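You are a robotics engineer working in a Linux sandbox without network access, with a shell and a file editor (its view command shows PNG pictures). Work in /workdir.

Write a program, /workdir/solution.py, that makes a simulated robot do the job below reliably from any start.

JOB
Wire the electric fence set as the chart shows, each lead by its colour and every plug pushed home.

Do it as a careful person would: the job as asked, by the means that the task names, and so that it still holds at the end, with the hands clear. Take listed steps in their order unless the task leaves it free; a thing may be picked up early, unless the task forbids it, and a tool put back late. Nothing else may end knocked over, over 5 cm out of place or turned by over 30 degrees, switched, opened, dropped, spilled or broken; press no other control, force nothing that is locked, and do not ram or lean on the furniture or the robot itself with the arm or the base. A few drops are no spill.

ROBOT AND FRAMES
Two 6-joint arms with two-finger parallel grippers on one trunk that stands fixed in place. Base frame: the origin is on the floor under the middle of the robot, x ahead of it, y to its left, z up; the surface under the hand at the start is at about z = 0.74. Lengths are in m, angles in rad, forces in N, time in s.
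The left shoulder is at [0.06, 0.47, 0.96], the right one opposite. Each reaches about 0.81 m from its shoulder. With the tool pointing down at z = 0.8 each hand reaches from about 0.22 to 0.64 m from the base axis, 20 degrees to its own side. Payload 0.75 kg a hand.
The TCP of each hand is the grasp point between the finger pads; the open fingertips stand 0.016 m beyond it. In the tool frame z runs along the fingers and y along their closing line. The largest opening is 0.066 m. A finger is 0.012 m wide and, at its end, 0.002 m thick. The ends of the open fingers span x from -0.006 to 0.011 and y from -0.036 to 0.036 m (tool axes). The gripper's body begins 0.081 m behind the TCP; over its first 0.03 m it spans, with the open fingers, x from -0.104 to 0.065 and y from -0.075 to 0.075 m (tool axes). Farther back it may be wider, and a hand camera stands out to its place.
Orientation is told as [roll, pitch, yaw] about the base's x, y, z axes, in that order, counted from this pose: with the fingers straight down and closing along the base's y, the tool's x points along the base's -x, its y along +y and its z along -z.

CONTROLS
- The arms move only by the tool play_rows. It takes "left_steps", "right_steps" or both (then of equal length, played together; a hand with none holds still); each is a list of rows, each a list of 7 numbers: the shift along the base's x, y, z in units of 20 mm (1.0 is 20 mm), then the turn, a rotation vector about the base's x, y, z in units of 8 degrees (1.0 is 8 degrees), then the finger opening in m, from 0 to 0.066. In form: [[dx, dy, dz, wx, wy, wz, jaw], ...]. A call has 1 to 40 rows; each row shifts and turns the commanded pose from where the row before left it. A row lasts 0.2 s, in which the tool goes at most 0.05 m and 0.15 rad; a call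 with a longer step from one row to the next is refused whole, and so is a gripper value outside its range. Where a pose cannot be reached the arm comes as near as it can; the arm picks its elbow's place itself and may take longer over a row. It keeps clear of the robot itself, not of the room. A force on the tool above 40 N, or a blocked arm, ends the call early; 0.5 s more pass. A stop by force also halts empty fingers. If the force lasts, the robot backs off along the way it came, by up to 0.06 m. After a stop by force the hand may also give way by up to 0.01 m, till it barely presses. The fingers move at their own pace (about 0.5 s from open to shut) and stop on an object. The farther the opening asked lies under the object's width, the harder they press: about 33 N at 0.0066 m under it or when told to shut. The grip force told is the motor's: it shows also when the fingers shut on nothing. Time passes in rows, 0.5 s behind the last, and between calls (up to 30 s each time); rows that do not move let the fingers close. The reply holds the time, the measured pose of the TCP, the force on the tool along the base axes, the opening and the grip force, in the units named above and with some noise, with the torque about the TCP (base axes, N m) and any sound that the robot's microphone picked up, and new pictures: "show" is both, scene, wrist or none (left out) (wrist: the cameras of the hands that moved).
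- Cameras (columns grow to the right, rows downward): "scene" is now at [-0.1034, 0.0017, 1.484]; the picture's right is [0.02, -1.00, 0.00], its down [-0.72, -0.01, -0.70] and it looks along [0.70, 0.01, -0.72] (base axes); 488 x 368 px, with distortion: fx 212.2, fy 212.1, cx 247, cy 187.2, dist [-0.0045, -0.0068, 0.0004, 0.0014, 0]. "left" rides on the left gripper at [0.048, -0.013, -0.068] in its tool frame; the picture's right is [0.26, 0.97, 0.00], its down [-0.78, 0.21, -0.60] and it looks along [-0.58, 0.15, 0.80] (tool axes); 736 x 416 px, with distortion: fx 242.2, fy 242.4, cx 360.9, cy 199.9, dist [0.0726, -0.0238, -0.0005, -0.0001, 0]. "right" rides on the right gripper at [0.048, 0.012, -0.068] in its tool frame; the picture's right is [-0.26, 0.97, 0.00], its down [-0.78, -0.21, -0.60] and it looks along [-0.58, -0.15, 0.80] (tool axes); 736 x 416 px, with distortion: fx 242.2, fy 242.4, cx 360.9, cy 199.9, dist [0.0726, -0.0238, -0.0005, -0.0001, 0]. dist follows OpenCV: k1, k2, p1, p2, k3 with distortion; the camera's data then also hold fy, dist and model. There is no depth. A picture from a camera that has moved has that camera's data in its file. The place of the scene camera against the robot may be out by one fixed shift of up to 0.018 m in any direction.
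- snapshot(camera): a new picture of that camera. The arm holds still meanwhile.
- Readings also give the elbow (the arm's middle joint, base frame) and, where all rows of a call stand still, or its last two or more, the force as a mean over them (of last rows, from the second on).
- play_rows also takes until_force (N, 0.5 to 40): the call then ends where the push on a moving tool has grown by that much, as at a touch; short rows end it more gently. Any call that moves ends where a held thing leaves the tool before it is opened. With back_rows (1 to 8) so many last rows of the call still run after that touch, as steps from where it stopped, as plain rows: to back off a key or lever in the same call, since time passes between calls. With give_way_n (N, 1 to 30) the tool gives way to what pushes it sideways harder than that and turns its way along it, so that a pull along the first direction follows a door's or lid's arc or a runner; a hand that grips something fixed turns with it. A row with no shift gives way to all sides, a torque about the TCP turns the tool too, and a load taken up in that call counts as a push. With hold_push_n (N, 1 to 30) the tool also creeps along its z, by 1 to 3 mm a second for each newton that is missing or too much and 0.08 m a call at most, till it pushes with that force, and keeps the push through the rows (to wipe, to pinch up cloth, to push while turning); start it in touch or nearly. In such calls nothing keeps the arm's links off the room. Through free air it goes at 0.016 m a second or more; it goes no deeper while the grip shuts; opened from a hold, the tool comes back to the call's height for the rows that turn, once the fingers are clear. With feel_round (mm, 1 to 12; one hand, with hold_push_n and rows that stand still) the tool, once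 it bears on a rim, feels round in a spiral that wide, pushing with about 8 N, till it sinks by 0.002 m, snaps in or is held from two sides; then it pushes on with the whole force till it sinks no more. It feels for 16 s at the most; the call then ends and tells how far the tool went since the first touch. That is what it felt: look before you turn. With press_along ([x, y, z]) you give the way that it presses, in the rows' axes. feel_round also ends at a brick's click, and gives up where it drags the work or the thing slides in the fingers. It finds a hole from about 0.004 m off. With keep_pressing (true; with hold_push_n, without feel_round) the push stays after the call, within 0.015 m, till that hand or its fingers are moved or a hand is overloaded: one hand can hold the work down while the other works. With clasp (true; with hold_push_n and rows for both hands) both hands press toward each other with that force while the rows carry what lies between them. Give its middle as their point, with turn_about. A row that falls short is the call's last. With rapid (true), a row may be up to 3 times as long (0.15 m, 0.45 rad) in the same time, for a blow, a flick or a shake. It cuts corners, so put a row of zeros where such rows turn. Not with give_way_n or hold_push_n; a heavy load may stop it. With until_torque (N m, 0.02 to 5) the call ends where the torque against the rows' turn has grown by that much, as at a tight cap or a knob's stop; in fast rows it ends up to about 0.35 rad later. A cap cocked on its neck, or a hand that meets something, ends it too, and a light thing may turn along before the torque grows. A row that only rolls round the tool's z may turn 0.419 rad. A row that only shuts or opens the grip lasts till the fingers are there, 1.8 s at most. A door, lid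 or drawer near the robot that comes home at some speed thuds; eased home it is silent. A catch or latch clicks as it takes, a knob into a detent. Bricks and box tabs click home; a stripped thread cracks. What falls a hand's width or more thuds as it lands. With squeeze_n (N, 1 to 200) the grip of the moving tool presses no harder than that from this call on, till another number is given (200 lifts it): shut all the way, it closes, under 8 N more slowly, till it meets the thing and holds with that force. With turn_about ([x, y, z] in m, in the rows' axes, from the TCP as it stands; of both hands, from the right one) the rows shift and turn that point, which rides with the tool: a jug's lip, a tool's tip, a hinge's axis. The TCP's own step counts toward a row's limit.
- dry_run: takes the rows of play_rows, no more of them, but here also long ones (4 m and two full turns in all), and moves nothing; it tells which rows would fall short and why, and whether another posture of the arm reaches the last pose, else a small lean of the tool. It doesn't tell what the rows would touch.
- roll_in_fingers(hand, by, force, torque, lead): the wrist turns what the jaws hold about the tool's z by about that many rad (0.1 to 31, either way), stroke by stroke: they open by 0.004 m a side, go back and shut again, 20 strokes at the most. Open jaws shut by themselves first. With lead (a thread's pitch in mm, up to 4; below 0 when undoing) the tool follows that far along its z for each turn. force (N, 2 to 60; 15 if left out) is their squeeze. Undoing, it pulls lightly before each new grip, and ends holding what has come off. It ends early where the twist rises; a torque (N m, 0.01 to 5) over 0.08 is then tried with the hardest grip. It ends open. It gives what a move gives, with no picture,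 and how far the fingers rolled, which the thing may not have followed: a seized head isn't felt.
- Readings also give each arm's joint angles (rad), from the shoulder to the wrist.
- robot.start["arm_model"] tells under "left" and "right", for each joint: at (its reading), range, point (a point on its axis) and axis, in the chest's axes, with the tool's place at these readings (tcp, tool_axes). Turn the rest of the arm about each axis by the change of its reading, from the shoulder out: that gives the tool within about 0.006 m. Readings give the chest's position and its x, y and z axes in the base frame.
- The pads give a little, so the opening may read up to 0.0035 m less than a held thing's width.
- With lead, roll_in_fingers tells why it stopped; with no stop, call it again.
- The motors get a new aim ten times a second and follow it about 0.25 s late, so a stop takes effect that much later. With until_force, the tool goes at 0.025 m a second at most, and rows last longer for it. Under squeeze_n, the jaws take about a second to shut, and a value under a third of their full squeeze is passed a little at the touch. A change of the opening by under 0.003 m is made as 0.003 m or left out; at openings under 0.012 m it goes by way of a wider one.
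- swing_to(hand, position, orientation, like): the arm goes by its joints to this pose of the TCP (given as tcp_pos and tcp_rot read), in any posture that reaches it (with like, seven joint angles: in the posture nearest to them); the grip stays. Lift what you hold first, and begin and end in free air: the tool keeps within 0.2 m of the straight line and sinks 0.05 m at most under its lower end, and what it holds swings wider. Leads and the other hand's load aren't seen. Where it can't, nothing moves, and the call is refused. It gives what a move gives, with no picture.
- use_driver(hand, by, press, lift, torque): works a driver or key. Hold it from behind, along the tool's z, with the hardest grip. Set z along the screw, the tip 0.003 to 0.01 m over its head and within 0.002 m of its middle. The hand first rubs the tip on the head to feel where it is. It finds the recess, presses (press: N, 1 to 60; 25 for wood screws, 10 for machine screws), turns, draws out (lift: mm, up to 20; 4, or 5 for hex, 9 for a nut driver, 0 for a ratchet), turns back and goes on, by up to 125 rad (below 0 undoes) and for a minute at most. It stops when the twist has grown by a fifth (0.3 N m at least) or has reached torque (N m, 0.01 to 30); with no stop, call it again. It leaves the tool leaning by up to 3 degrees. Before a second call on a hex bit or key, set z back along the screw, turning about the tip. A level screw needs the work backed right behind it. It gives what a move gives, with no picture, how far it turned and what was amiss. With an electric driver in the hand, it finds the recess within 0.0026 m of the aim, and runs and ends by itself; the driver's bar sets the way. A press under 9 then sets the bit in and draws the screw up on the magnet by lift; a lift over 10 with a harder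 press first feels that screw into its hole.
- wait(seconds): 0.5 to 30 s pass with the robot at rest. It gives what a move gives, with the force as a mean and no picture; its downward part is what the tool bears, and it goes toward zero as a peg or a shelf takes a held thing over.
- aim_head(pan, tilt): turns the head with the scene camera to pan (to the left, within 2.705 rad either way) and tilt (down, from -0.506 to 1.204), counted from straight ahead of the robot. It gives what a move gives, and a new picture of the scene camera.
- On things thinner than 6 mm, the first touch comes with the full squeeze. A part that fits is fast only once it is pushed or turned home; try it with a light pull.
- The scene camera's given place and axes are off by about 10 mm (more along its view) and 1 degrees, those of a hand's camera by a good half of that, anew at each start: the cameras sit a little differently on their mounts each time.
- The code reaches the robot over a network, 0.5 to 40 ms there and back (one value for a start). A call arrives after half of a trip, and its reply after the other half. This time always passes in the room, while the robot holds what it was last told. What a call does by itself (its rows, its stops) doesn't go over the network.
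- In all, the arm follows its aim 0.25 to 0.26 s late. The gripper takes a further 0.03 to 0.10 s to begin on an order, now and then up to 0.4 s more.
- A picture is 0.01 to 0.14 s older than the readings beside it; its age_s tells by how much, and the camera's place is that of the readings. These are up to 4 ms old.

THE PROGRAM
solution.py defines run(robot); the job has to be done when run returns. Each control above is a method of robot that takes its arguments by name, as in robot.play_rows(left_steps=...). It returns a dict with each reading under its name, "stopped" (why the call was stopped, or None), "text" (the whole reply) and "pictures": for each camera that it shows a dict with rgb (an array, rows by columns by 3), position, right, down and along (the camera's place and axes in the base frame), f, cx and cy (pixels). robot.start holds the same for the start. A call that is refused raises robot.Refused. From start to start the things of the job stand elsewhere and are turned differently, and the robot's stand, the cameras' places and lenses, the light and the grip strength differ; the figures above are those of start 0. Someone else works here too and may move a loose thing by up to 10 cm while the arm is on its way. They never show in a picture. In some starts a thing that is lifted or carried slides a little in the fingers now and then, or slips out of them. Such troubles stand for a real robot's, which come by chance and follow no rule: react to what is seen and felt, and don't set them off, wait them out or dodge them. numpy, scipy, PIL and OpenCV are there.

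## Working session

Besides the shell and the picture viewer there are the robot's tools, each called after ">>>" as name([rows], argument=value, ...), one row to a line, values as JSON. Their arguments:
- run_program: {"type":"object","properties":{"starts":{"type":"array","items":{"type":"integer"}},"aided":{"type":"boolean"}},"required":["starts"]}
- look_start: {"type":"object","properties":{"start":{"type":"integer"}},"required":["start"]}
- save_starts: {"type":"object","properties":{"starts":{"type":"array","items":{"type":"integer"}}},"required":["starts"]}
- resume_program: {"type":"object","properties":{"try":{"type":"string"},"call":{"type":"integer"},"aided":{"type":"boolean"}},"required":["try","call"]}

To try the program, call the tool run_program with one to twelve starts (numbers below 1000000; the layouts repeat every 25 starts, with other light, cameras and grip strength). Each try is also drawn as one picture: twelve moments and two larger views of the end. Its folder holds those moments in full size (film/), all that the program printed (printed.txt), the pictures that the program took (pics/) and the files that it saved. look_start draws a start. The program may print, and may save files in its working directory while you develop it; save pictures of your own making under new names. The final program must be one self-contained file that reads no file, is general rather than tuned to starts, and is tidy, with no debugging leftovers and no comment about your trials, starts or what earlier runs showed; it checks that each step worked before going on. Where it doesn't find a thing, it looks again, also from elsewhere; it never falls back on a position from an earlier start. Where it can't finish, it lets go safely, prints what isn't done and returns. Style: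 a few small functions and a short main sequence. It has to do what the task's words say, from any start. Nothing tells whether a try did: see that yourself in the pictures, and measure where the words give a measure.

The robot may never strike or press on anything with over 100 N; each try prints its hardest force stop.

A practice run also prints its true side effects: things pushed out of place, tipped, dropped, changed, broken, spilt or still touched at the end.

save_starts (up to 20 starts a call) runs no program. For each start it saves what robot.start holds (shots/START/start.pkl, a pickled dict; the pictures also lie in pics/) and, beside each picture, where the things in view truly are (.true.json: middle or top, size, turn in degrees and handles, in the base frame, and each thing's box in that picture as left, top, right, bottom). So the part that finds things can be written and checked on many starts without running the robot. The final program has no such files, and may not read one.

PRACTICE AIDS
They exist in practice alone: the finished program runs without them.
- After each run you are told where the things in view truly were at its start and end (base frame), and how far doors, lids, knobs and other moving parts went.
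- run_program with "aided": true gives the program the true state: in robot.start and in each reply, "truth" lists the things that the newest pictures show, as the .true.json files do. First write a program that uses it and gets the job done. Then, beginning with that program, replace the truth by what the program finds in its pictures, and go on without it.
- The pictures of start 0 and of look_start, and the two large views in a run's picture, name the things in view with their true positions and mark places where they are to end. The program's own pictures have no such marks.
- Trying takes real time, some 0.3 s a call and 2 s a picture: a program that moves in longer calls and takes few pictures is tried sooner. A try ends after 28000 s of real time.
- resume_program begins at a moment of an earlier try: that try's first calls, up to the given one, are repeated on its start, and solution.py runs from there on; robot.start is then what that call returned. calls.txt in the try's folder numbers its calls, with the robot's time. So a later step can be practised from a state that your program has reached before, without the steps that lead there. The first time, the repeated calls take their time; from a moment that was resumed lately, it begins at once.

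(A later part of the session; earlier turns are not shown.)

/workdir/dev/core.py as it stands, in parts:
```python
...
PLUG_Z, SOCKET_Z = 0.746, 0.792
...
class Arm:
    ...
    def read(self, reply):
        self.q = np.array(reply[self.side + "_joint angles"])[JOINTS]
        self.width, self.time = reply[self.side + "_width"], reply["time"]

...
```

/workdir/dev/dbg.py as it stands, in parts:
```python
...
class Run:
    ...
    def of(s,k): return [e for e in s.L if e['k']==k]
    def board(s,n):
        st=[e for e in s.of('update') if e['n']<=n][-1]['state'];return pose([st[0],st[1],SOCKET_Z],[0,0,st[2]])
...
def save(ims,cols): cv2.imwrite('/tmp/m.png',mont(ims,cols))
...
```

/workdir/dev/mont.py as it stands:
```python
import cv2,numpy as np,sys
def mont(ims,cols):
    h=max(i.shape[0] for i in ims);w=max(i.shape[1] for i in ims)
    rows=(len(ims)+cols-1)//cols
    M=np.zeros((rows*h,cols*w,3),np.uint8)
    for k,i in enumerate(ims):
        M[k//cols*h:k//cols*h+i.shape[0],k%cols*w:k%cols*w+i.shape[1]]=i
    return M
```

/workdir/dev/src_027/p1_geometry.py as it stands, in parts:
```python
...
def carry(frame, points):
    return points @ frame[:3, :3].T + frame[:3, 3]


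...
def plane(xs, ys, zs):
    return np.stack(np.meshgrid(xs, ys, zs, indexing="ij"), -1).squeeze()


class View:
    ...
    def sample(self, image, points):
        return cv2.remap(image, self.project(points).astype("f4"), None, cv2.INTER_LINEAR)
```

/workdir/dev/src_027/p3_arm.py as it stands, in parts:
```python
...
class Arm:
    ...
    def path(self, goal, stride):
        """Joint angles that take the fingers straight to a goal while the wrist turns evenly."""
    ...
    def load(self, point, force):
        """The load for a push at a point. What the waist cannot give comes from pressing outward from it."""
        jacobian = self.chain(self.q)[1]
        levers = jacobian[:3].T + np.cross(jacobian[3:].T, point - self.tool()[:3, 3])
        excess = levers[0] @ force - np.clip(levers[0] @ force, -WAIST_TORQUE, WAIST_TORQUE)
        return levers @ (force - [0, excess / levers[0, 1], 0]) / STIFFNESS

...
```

View /tmp/m.png

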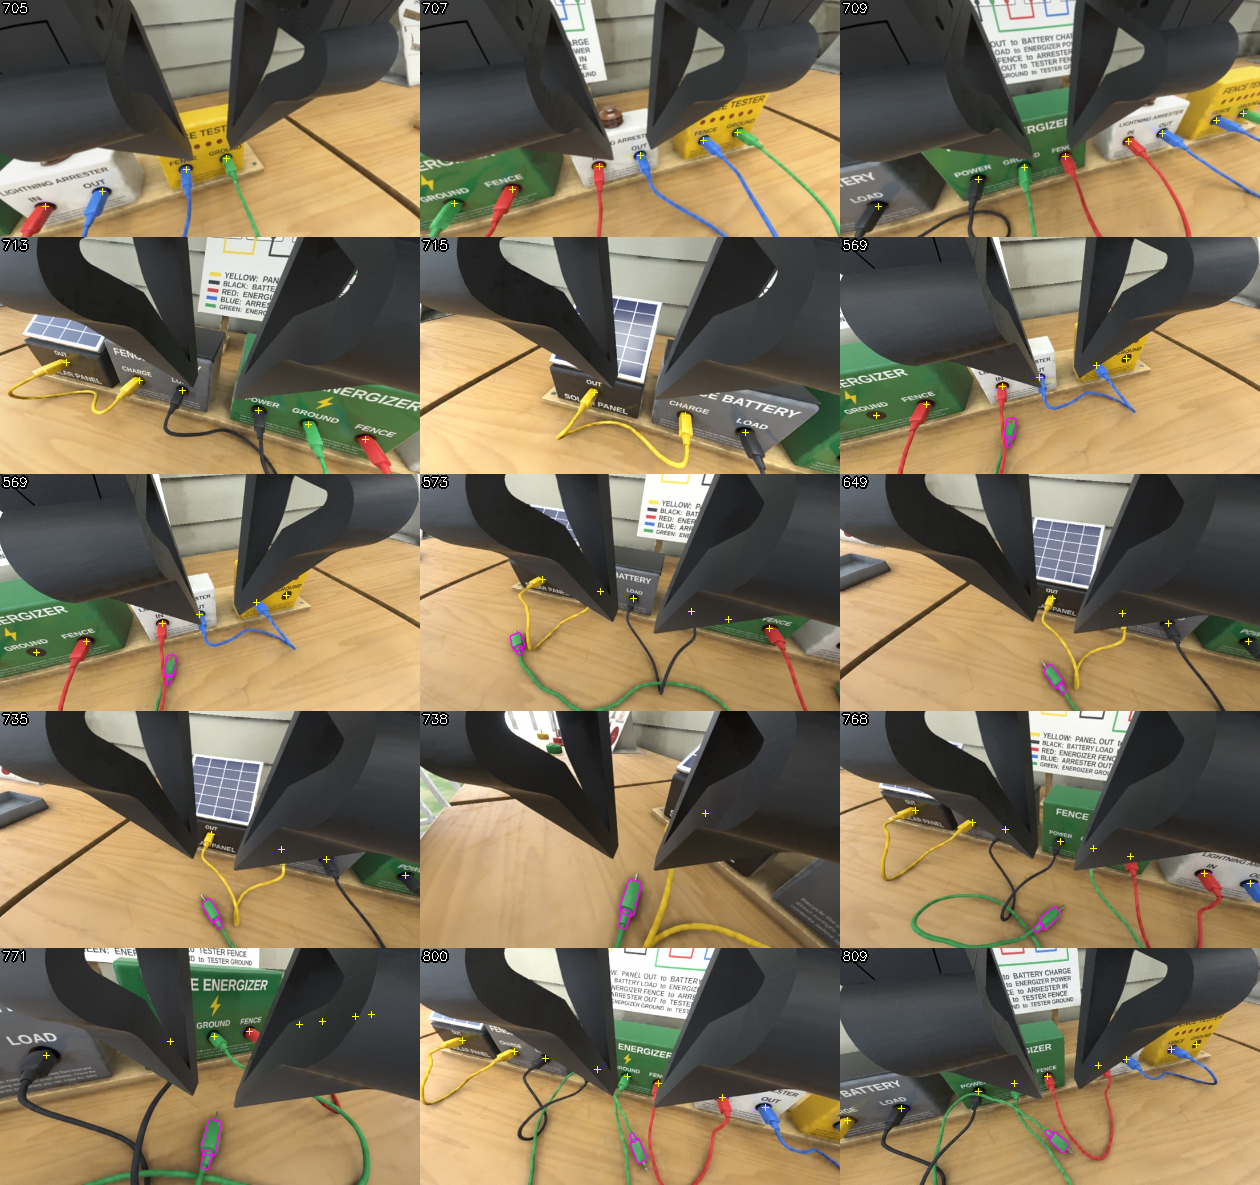

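View /workdir/runs/027_start71/film.png

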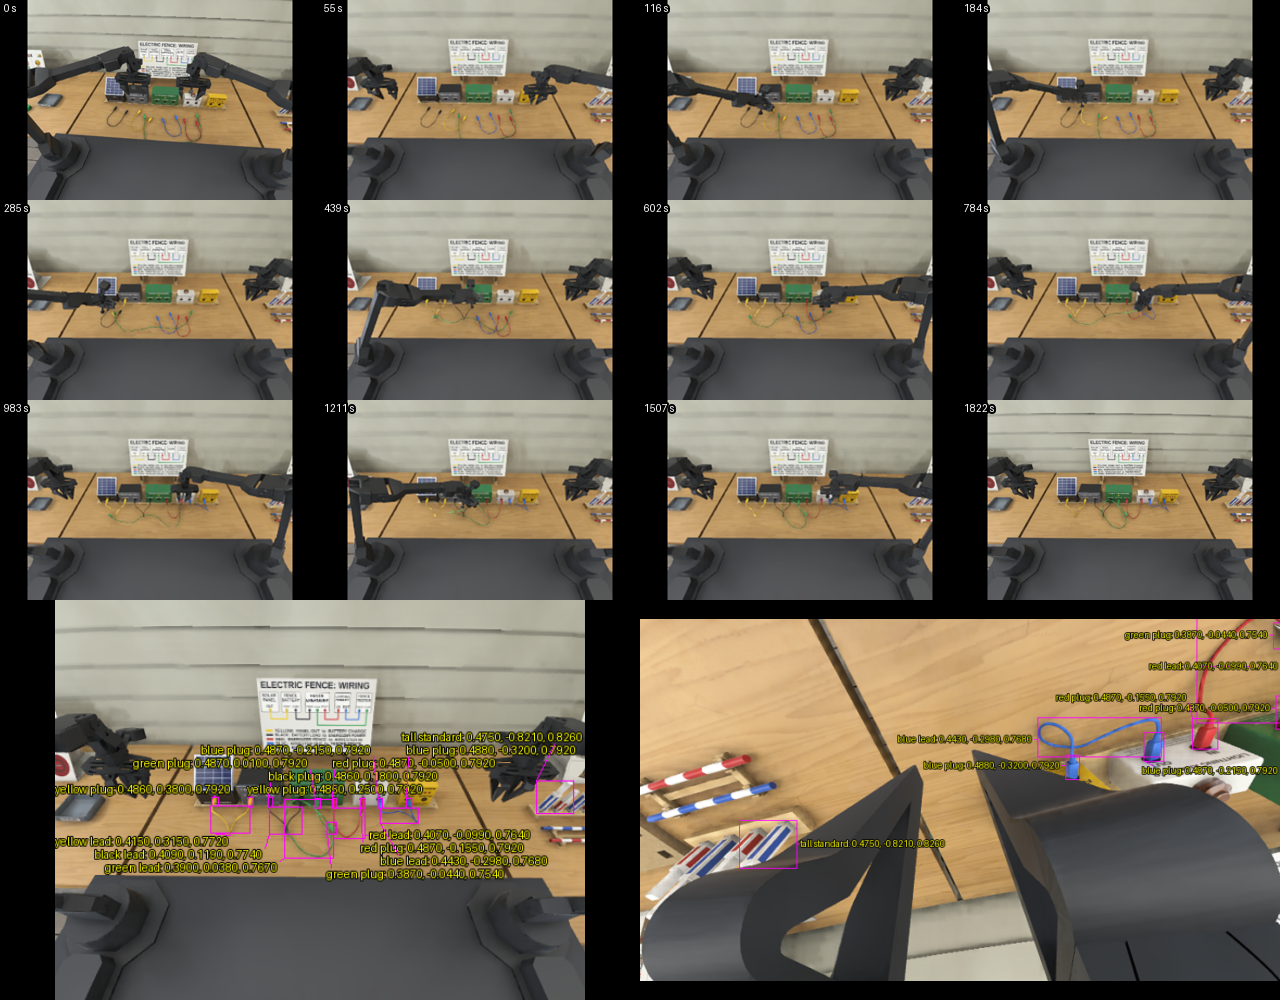

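```bash
cd /workdir; python3 - <<'E'
import sys;sys.path.insert(0,'dev')
from dbg import *
R=Run('027_start71')
for e in R.of('call'):
    if 800<=e['n']<=816: print(e['n'],e['name'],len(e['kw'].get('right_steps',e['kw'].get('left_steps',[]))),np.round(e['r']['right_joint angles'],2) if 'right_joint angles' in e['r'] else '', [l[:260] for l in e['r']['text'].split('\n') if 'reach' in l])
E
for d in runs/02[3567]_*; do echo -n "$(basename $d | sed 's/start//') L$(( ${d##*start} % 25 )): "; grep -E '^[0-9]+\|[0-9]+ green' $d/log.txt | head -2 | sed 's/^[0-9|]* green//' | tr '\n' '|'; echo " trouble: $(grep -c 'lead:' $d/log.txt) $(grep 'lead:' $d/log.txt | cut -d' ' -f1 | uniq | tr '\n' ' ')"; done
```

```text
800 snapshot 0  []
801 play_rows 15 [ 0.  -0.3  0.   2.1 -0.   1.4  0. ] []
802 swing_to 0 [ 0.  -0.3  0.   2.1 -0.   1.4  0. ] []
803 play_rows 40 [ 0.9  0.6  0.   1.2 -0.   1.3 -2.5] []
804 play_rows 7 [ 0.9  0.7  0.   1.1 -0.   1.3 -2.9] []
805 play_rows 5 [ 0.9  0.8  0.   1.1 -0.   1.2 -2.9] []
806 snapshot 0  []
807 play_rows 5 [ 0.9  0.7  0.   1.1 -0.   1.3 -2.9] []
808 play_rows 39 [ 1.1  0.6  0.   1.2 -0.3  1.2  1.1] []
809 snapshot 0  []
810 play_rows 39 [ 0.9  0.7  0.   1.1 -0.   1.3 -2.8] []
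811 play_rows 5 [ 0.9  0.8  0.   1.1 -0.   1.2 -2.8] []
812 snapshot 0  []
813 play_rows 5 [ 0.9  0.7  0.   1.1 -0.   1.3 -2.8] []
814 play_rows 39 [ 1.   0.6  0.   1.3 -0.3  1.2  1.1] []
815 snapshot 0  []
816 play_rows 15 [ 1.   0.9  0.   0.6 -0.2  1.5  1. ] []
023_10 L10:  (-109 -306 2) (-122 64 3)| (-109 -306 2)| trouble: 7 black blue 
023_11 L11:  (-52 -339 -0) (-49 32 -0)| (-53 -339 -0)| trouble: 0 
023_12 L12:  (-100 -323 -8) (-49 40 -14)| (-100 -324 -7) (-44 40 -13)| trouble: 2 green 
023_6 L6:  (-78 -321 -1) (-78 49 3)| (-78 -321 -2)| trouble: 2 black 
023_8 L8:  (-148 -166 -63) (-41 342 -56)| (-30 175 26)| trouble: 23 green 
023_9 L9:  (-116 -308 -8) (-67 58 -8)| (-116 -308 -8) (-66 58 -5)| trouble: 7 blue green 
025_14 L14:  (-85 -269 31) (-100 127 91)| (-82 -270 43) (-97 123 89)| trouble: 2 green 
025_15 L15:  (-130 -330 -6) (-94 39 -5)| (-130 -330 -6)| trouble: 3 red 
025_16 L16:  (-86 -318 -0) (-86 53 -1)| (-86 -318 -1)| trouble: 0 
025_17 L17:  (-58 -327 17) (-170 27 17)| (-58 -327 16)| trouble: 2 yellow blue 
025_19 L19:  (-63 -303 -2) (-102 -53 46)| (-63 -303 -2) (-109 -53 63)| trouble: 1 green 
025_21 L21:  (-70 -127 55) (-164 239 70)| (-168 242 17)| trouble: 6 black green 
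025_22 L22:  (-40 -120 14) (-168 149 13)| (-40 -121 13)| trouble: 0 
025_23 L23:  (-68 -354 15) (-56 16 12)| (-67 -354 15)| trouble: 2 green 
025_24 L24:  (-99 -342 1) (-98 27 3)| (-99 -342 0)| trouble: 3 black 
025_25 L0:  (-127 -220 -8) (-75 148 -7)| (-126 -220 -8)| trouble: 0 
025_28 L3:  (-83 55 3) (-70 -315 -0)| (-72 -315 1)| trouble: 2 green 
025_33 L8:  (-113 -287 0) (-111 90 -4)| (-113 -288 -0)| trouble: 1 blue 
026_32 L7:  (-56 -308 16) (-180 42 19)| (-59 -309 17)| trouble: 1 blue 
026_35 L10:  (-108 -306 2) (-122 64 3)| (-109 -306 2)| trouble: 2 blue 
026_38 L13:  (-51 -346 -2) (-85 23 8)| (-51 -346 -2)| trouble: 1 green 
026_39 L14:  (-89 -282 27) (-118 156 88)| (-97 -370 -4) (-118 157 88)| trouble: 3 blue 
026_40 L15:  (-130 -331 -8) (-94 39 -5)| (-130 -331 -8)| trouble: 1 yellow 
026_42 L17:  (-58 -327 17) (-169 27 17)| (-58 -327 16)| trouble: 1 blue 
026_43 L18:  (-75 -363 -4) (-53 6 -4)| (-75 -364 -4) (-72 7 -6)| trouble: 42 black blue green black 
026_45 L20:  (-121 -331 -5) (-96 38 -4)| (-121 -331 -6)| trouble: 0 
026_46 L21:  (-27 -129 43) (-172 292 73)| (-94 -82 16) (-169 272 71)| trouble: 2 black 
026_48 L23:  (-68 -354 13) (-55 16 9)| (-67 -355 14)| trouble: 3 red green 
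026_49 L24:  (-99 -342 1) (-99 28 0)| (-98 -342 0)| trouble: 4 black red 
026_58 L8:  (-140 -175 -70) (-61 410 51)| (-94 151 49)| trouble: 1 yellow 
027_51 L1:  (-85 -313 4) (-50 71 -7)| (-84 -313 4) (-44 72 0)| trouble: 2 red green 
027_52 L2:  (-90 -281 0) (-95 89 0)| (-91 -281 0)| trouble: 0 
027_55 L5:  (-111 -338 2) (-127 32 2)| (-111 -338 2)| trouble: 0 
027_60 L10:  (-109 -306 3) (-123 63 2)| (-108 -306 3)| trouble: 1 blue 
027_63 L13:  (-51 -347 -1) (-84 28 12)| (-51 -347 -0)| trouble: 0 
027_64 L14:  (-190 -272 -137) (-169 -123 -118)| (-190 -271 -138)| trouble: 1 blue 
027_65 L15:  (-130 -330 -6) (-94 38 -5)| (-130 -330 -5)| trouble: 0 
027_68 L18:  (-75 -363 -3) (-54 6 -3)| (-75 -363 -3)| trouble: 7 black blue 
027_71 L21:  (-46 -166 -7) (-115 335 53)| (-114 333 54) (-31 -162 -18)| trouble: 32 green 
027_74 L24:  (-98 -342 0) (-99 28 -0)| (-98 -342 0)| trouble: 0 
027_83 L8:  (-151 -168 -72)| trouble: 30 green 
027_93 L18:  (-74 -363 -3) (-54 6 -3)| (-75 -363 -3)| trouble: 4 black blue 
```

```bash
cd /workdir; python3 - <<'E'
import cv2,numpy as np,glob
ims=[]
for r,fs in (('027_start83',['01','03','04','05','06','07','11']),('027_start71',['01','03','04','05','06','08','11'])):
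    for f in fs:
        p=glob.glob('runs/%s/film/%s_*'%(r,f))[0];im=cv2.imread(p);h,w=im.shape[:2]
        c=im[int(h*.40):int(h*.72),int(w*.2):int(w*.8)];c=cv2.resize(c,(630,250),interpolation=cv2.INTER_CUBIC);cv2.putText(c,r[-2:]+' '+p.split('/')[-1],(2,14),0,.5,(0,0,255));ims.append(c)
print(h,w)
cv2.imwrite('/tmp/m.png',np.hstack([np.vstack(ims[:7]),np.vstack(ims[7:])]))
E
```

```text
400 640
```

View /tmp/m.png

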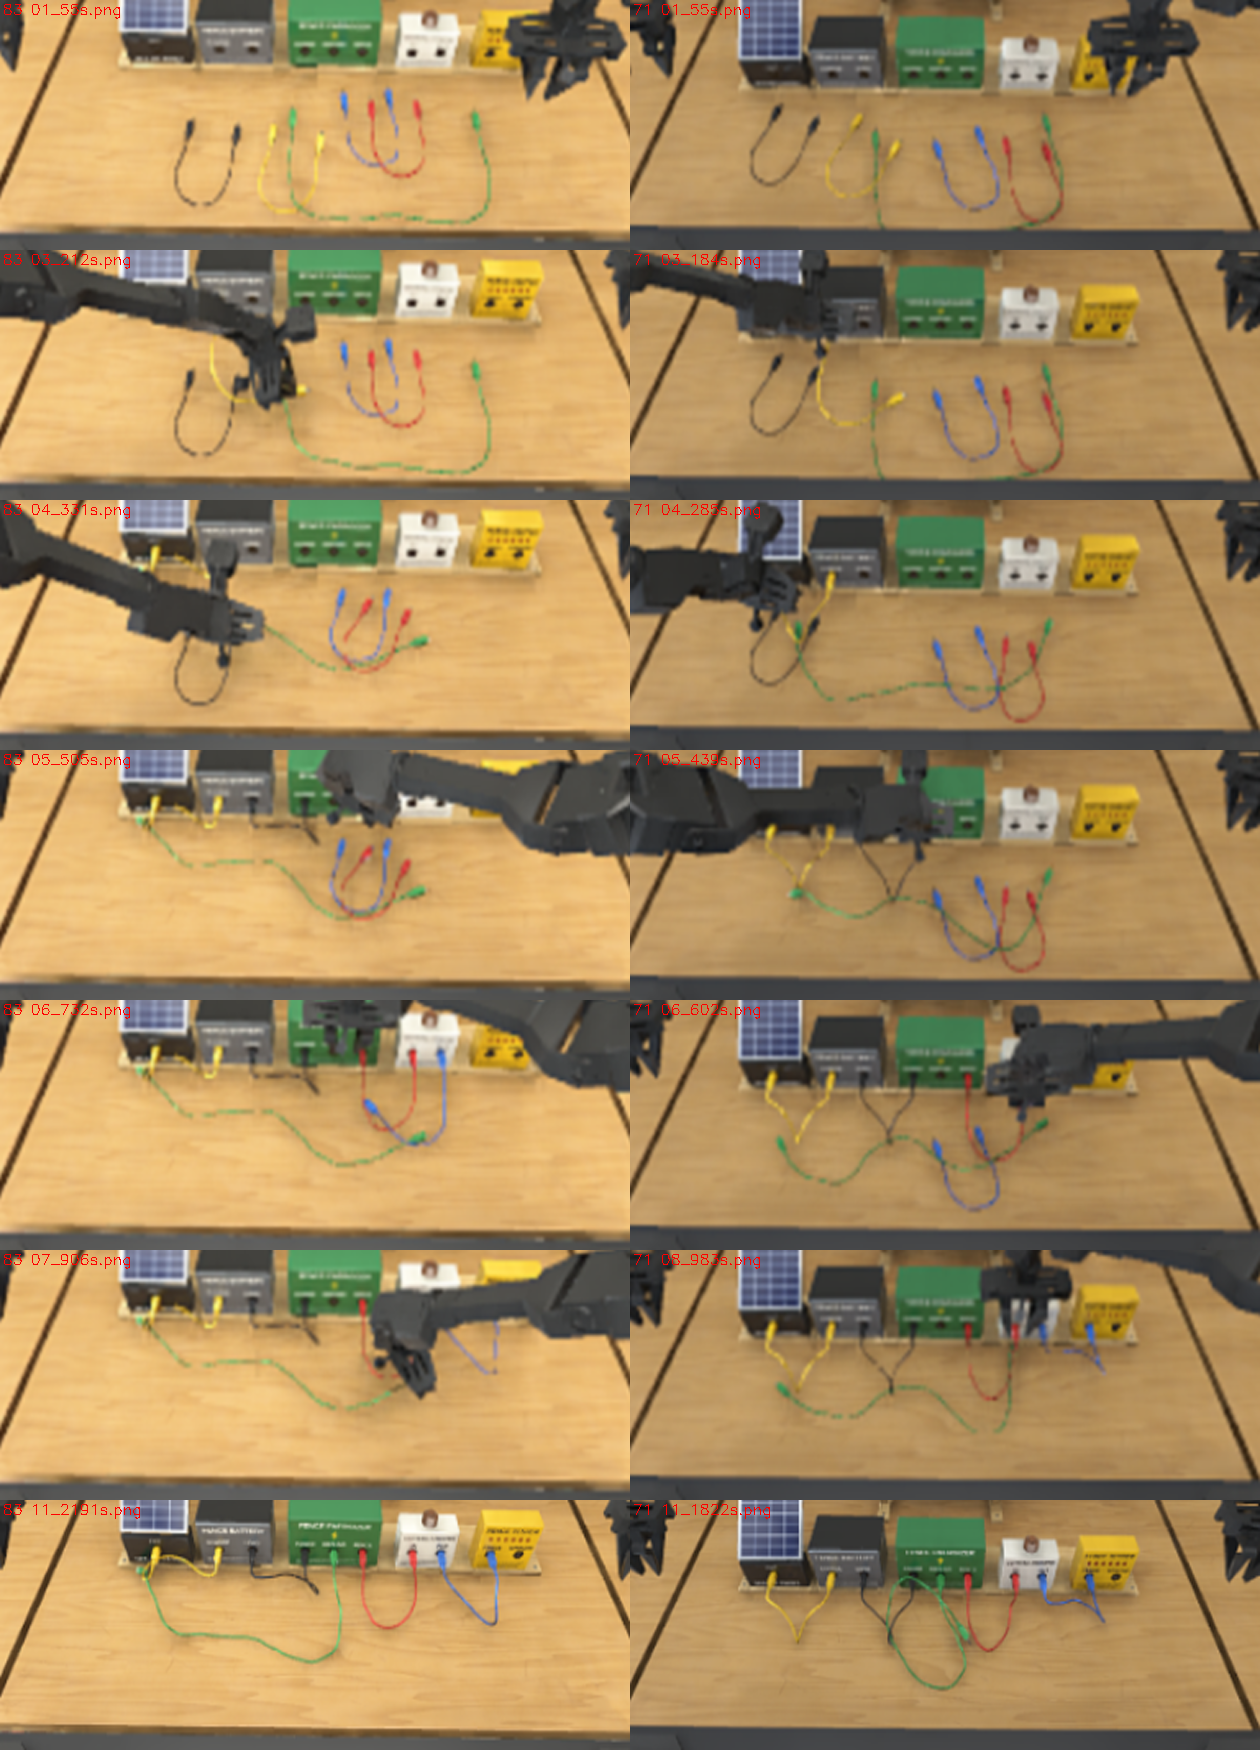

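```bash
cd /workdir; ls shots/8 shots/8/pics; python3 - <<'E'
import json,glob,numpy as np
d=json.load(open(glob.glob('/workdir/shots/8/pics/*scene.true.json')[0]));print(str(d)[:1500])
E
cat dev/tplan.py | head -40
```

```text
shots/8:
pics
start.pkl

shots/8/pics:
000_left.json
000_left.png
000_left.true.json
000_right.json
000_right.png
000_right.true.json
000_scene.json
000_scene.png
000_scene.true.json
{'time_s': 0.0, 'things': [{'name': 'yellow lead', 'centre': [0.305, 0.049, 0.743], 'corners': [[0.376, 0.084, 0.746], [0.279, 0.089, 0.742], [0.266, 0.024, 0.742], [0.359, -0.009, 0.746]], 'top_z': 0.746, 'box': [238, 238, 268, 269]}, {'name': 'yellow plug', 'centre': [0.403, 0.079, 0.746], 'size': [0.013, 0.013, 0.038], 'yaw': -100.0, 'tilt': 90, 'foot_top_z': [0.74, 0.753], 'box': [244, 228, 248, 238]}, {'name': 'yellow plug', 'centre': [0.386, -0.013, 0.746], 'size': [0.013, 0.013, 0.038], 'yaw': -99.0, 'tilt': 90, 'foot_top_z': [0.74, 0.753], 'box': [267, 233, 272, 244]}, {'name': 'black lead', 'centre': [0.316, 0.206, 0.743], 'corners': [[0.384, 0.246, 0.746], [0.285, 0.239, 0.742], [0.275, 0.177, 0.742], [0.374, 0.153, 0.746]], 'top_z': 0.746, 'box': [196, 233, 227, 263]}, {'name': 'black plug', 'centre': [0.41, 0.243, 0.746], 'size': [0.013, 0.013, 0.038], 'yaw': -96.0, 'tilt': 90, 'foot_top_z': [0.74, 0.753], 'box': [202, 224, 208, 234]}, {'name': 'black plug', 'centre': [0.401, 0.15, 0.746], 'size': [0.013, 0.013, 0.038], 'yaw': -96.0, 'tilt': 90, 'foot_top_z': [0.74, 0.753], 'box': [225, 227, 230, 238]}, {'name': 'red lead', 'centre': [0.368, -0.167, 0.744], 'corners': [[0.433, -0.212, 0.746], [0.431, -0.118, 0.746], [0.331, -0.135, 0.746], [0.338, -0.2, 0.743]], 'top_z': 0.746, 'box': [297, 230, 325, 258]}, {'name': 'red plug', 'centre': [0.46, -0.118, 0.746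], 'size': [0.013, 0.013, 0.042], 'yaw': -89.0, 'tilt': 90, 'foot_top_z': [0.74, 0.753], 'box': [294, 220, 2
from dbg import *
import time
class Rb: start=pickle.load(open('/workdir/shots/3/start.pkl','rb'))
arms=[Arm(Rb,'left'),Arm(Rb,'right')]
for place in ([.545,.06],[.445,-.09]):
  b=Board(arms,place);b.wired={'arrester OUT'}
  for y in (-.05,-.2,-.33):
    for x in (-.028,-.045,-.07,-.12,-.2):
        row=''
        for yaw in range(-180,180,30):
            P=b.lying(x,y,np.radians(yaw));t=time.time()
            if direct_grip(b,P,'tester FENCE',-.003): row+='   D'
            else:
                try: a,g,pl=detour(b,P,'tester FENCE',-.003);row+='%4.0f'%np.degrees(b.local(pl)[2])
                except Trouble: row+='   -'
        print(place,y,x,row,'%.1fs'%(time.time()-t))
```

```bash
cd /workdir; python3 - <<'E'
import json,glob,numpy as np,pickle,sys,re,cv2
sys.path.insert(0,'dev')
from core import *
from mont import mont
ims=[];B={}
for L in range(25):
    rs=[r for r in sorted(glob.glob('runs/02[1-7]_*')) if int(r.split('start')[1])%25==L and glob.glob(r+'/log.txt')]
    if rs:
        m=re.findall(r'survey left \[(\S+) (\S+)',open(rs[-1]+'/log.txt').read())[0];B[L]=np.array(m,float)/1000
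B.setdefault(4,None)
for L in range(25):
    th={}
    for f in glob.glob('shots/%d/pics/*.true.json'%L):
        for t in json.load(open(f))['things']:
            if 'plug' in t['name']: th[(t['name'][:3],round(t['centre'][1],2))]=t
    b=B.get(L)
    if b is None: print(L,'no board');continue
    b=np.array([round((b[0]-.445)/.05)*.05+.445,round((b[1]-.01)/.05)*.05+.01])
    s=sorted(th.items(),key=lambda kv:-kv[1]['centre'][1])
    print('%2d %.3f'%(L,b[0]),' '.join('%s%4.0f/%.0f%s'%({'yel':'Y','bla':'K','red':'R','blu':'B','gre':'G'}[k[0]],(t['centre'][1]-b[1])*1e3,(b[0]-t['centre'][0])*1e2,'^' if t['centre'][2]>.7465 else '') for k,t in s))
E
```

```text
 0 0.495 K 316/19 K 227/16 G 147/7 Y 117/16 Y  26/15 B -18/6 R -51/12^ B-112/6 R-151/5 G-221/12
 1 0.545 K 245/18 Y 201/6 K 165/13^ Y 107/6 G  70/4 B -16/6 R -67/17^ B-110/7 R-153/12 G-297/9
 2 0.545 K 397/9 K 305/8 Y 224/11 Y 132/9 G  89/9 B   6/7 R -82/12 B -86/5 R-176/13 G-281/8
 3 0.545 K 344/14 K 269/19 Y 218/11 Y 135/7 G  55/8 B -42/6 R -87/14^ B-135/5 R-177/12 G-315/6
4 no board
 5 0.545 K 253/17 Y 166/11 K 159/17 Y  77/14 G  32/12 B   3/8 R -77/6 B -99/6 R-139/12 G-338/11
 6 0.495 K 395/6 K 303/8 Y 180/14 Y  89/12 G  49/7 B -52/6 R -88/12^ B-146/5 R-169/17 G-321/7
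 7 0.545 K 349/6 K 256/5 Y 185/10 Y 104/14 G  43/17 B -10/7 R -53/10^ B-107/6 R-144/13 G-307/5
 8 0.545 K 283/14 K 190/14 Y 119/14 G  83/11 Y  27/16 B -21/7 R -78/9 B-115/6 R-172/8 G-287/11
 9 0.495 K 242/16 Y 194/14 K 148/15 Y 103/12 G  58/6 B   5/7 B -88/8 R-135/15 R-229/14 G-309/11
10 0.495 K 410/4 K 315/4 Y 219/8 Y 126/7 G  64/12 B -23/11 R -84/15^ B-103/6 R-157/9 G-306/10
11 0.495 K 363/14 K 285/9 Y 189/6 Y 101/9 G  31/4 B -21/6 R -70/11^ B-115/6 R-156/6 G-339/5
12 0.495 K 327/12 K 240/16 Y 177/6 Y 100/11 G  43/5 B  22/13 B -67/10 R-187/11 R-279/9 G-324/9
13 0.545 K 332/6 K 238/5 Y  98/13 G  21/8 Y   8/16 B -26/7 R -81/10 B-120/8 R-175/9 G-348/5
14 0.545 K 402/6 K 311/9 Y 181/7 G 140/12^ Y  92/10 B   2/14 B -81/9 R-107/17^ R-166/20 G-229/12
15 0.495 K 378/5 K 296/10 Y 169/9 Y  87/14 G  38/9 B  -1/7 B -87/10 R-172/8 R-266/8 G-331/12
16 0.495 K 231/14 K 139/12 Y 101/12 G  52/8 Y   7/13 B -42/9 B-134/11 R-190/10 R-280/13 G-318/8
17 0.545 K 339/16 K 261/21 Y 187/11 Y 100/15 G  29/16 B -15/7 B-108/6 R-168/10 R-256/7 G-324/5
18 0.445 K 329/12 K 249/7 Y 204/10^ Y 104/11 G   6/5 B -40/7 B-133/5 R-188/8 R-281/10 G-364/7
19 0.495 K 355/6 K 273/11 Y 110/15 G  87/6 Y  17/17 B -21/11 R -54/11 B -99/11 R-148/10 G-283/6
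20 0.545 K 374/16 K 284/13 Y 175/10 Y  91/14 G  38/9 B  -2/8 B -91/5 R-169/12 R-260/15 G-332/12
21 0.495 K 362/5 K 272/8 Y 179/7 G 137/11^ Y  90/13 B   7/13 B -81/9 R-140/12 R-222/13^ G-231/7
22 0.545 K 340/8 K 247/9 Y 175/6 G 150/16^ Y  82/7 B -32/7 B-117/11 R-162/7 G-198/5 R-256/7
23 0.545 K 317/12 K 234/8 Y 106/10 Y  20/14^ G  18/5 B -91/6^ R -94/14 B-184/5 R-188/13 G-352/6
24 0.545 K 359/10 K 266/9 Y 216/11 Y 123/13 G  28/9 B -11/12^ R -64/13 B -95/7 R-151/11 G-342/9
```

```bash
cd /workdir; for d in 025_start16 026_start38 027_start63 025_start19 025_start25 025_start33 027_start83 026_start58 025_start22 025_start14 027_start64 027_start71; do echo "== $d"; awk '/ black \(/{exit} /yellow \(|touch|DETOUR|lead:/{print}' runs/$d/log.txt | cut -c1-60 | sed 's/ touch.*//; s/^[0-9|]* *//' | tr '\n' ';'; echo; done; python3 - <<'E'
import sys;sys.path.insert(0,'dev')
from dbg import *
ims=[]
for r in ('025_start16','026_start38','025_start19','027_start83','027_start64','027_start71','025_start22','025_start25'):
    R=Run(r);u=R.sv['left']['n'];V=[R.V[n] for n in sorted(R.V) if n<=u and R.V[n].side=='left']
    b=R.board(u);v=V[-2]
    g=carry(b,plane(np.arange(-0.02,-0.32,-0.0008),np.arange(0.25,-0.05,-0.0008),PLUG_Z-SOCKET_Z-.003))
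    v=min(V,key=lambda v:np.linalg.norm(v.camera[:3,3]-carry(b,np.array([-.2,.08,.17]))))
    im=v.sample(np.ascontiguousarray(v.rgb[...,::-1]),g);im=cv2.resize(im,(315,315));cv2.putText(im,r,(2,12),0,.45,(255,255,255));ims.append(im)
save(ims,4)
E
```

```text
== 025_start16
yellow (-132 8 -5) (-124 103 -3);battery CHARGE [-5.8 -0.5 12.7] 30 r0;yellow (-164 111 -68);panel OUT [-3.1 -0.9 13.4] 30 r15;
== 026_start38
yellow (-135 100 -18) (-165 11 -19);battery CHARGE [-5.0 -0.6 13.2] 31 r0;yellow (-148 74 -69);panel OUT [-4.7 -0.5 14.1] 31 r0;
== 027_start63
yellow (-135 100 -17) (-165 11 -19);battery CHARGE [-6.4 -0.1 13.0] 30 r0;yellow (-173 36 -95);panel OUT [-6.6 -0.2 13.0] 31 r0;
== 025_start19
yellow (-158 110 -3) (-173 17 4);battery CHARGE [-2.5 0.0 14.7] 30 r0;yellow (-185 78 -88);panel OUT [-2.3 -0.4 13.0] 29 r15;
== 025_start25
yellow (-156 26 5) (-167 116 3);battery CHARGE [-5.6 -0.2 13.4] 30 r0;yellow (-174 106 -75);panel OUT [-7.3 -0.6 13.0] 30 r0;
== 025_start33
yellow (-164 28 -10) (-146 120 -8);battery CHARGE [-5.7 -0.6 12.8] 29 r0;yellow (-184 84 -82);panel OUT [-7.7 -1.0 11.3] 31 r0;
== 027_start83
yellow (-146 120 -10) (-163 28 -9);battery CHARGE [-5.0 -1.1 13.3] 31 r0;yellow (-180 68 -80);panel OUT [-8.4 -0.2 10.3] 39 r0;
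== 026_start58
yellow (-146 120 -10) (-163 28 -9);yellow lead: stopped in row 5 (left hand): the held thing le;yellow (-144 120 -10) (-164 28 -9);battery CHARGE [-8.8 -0.0 14.4] 31 r0;yellow (-172 71 -83);panel OUT [-7.5 0.1 11.8] 41 r0;
== 025_start22
yellow (-63 176 -5) (-73 82 -6);battery CHARGE [-5.5 -0.9 11.6] 29 r0;yellow (-117 134 -41);panel OUT [-6.2 -0.9 12.3] 25 r0;
== 025_start14
yellow (-72 183 -18) (-103 95 -17);battery CHARGE [-4.2 -0.2 13.7] 30 r0;yellow (-106 98 -50);panel OUT [-5.1 -0.3 13.0] 30 r0;
== 027_start64
yellow (-72 184 -17) (-102 94 -17);battery CHARGE [-6.2 -0.2 13.0] 31 r0;yellow (-105 98 -48);panel OUT [-6.9 -0.2 12.5] 31 r0;
== 027_start71
yellow (-133 93 -29) (-74 182 -26);battery CHARGE [-6.9 -1.0 11.4] 31 r0;yellow (-134 90 -59);panel OUT [-5.7 -1.1 12.5] 26 r0;
```

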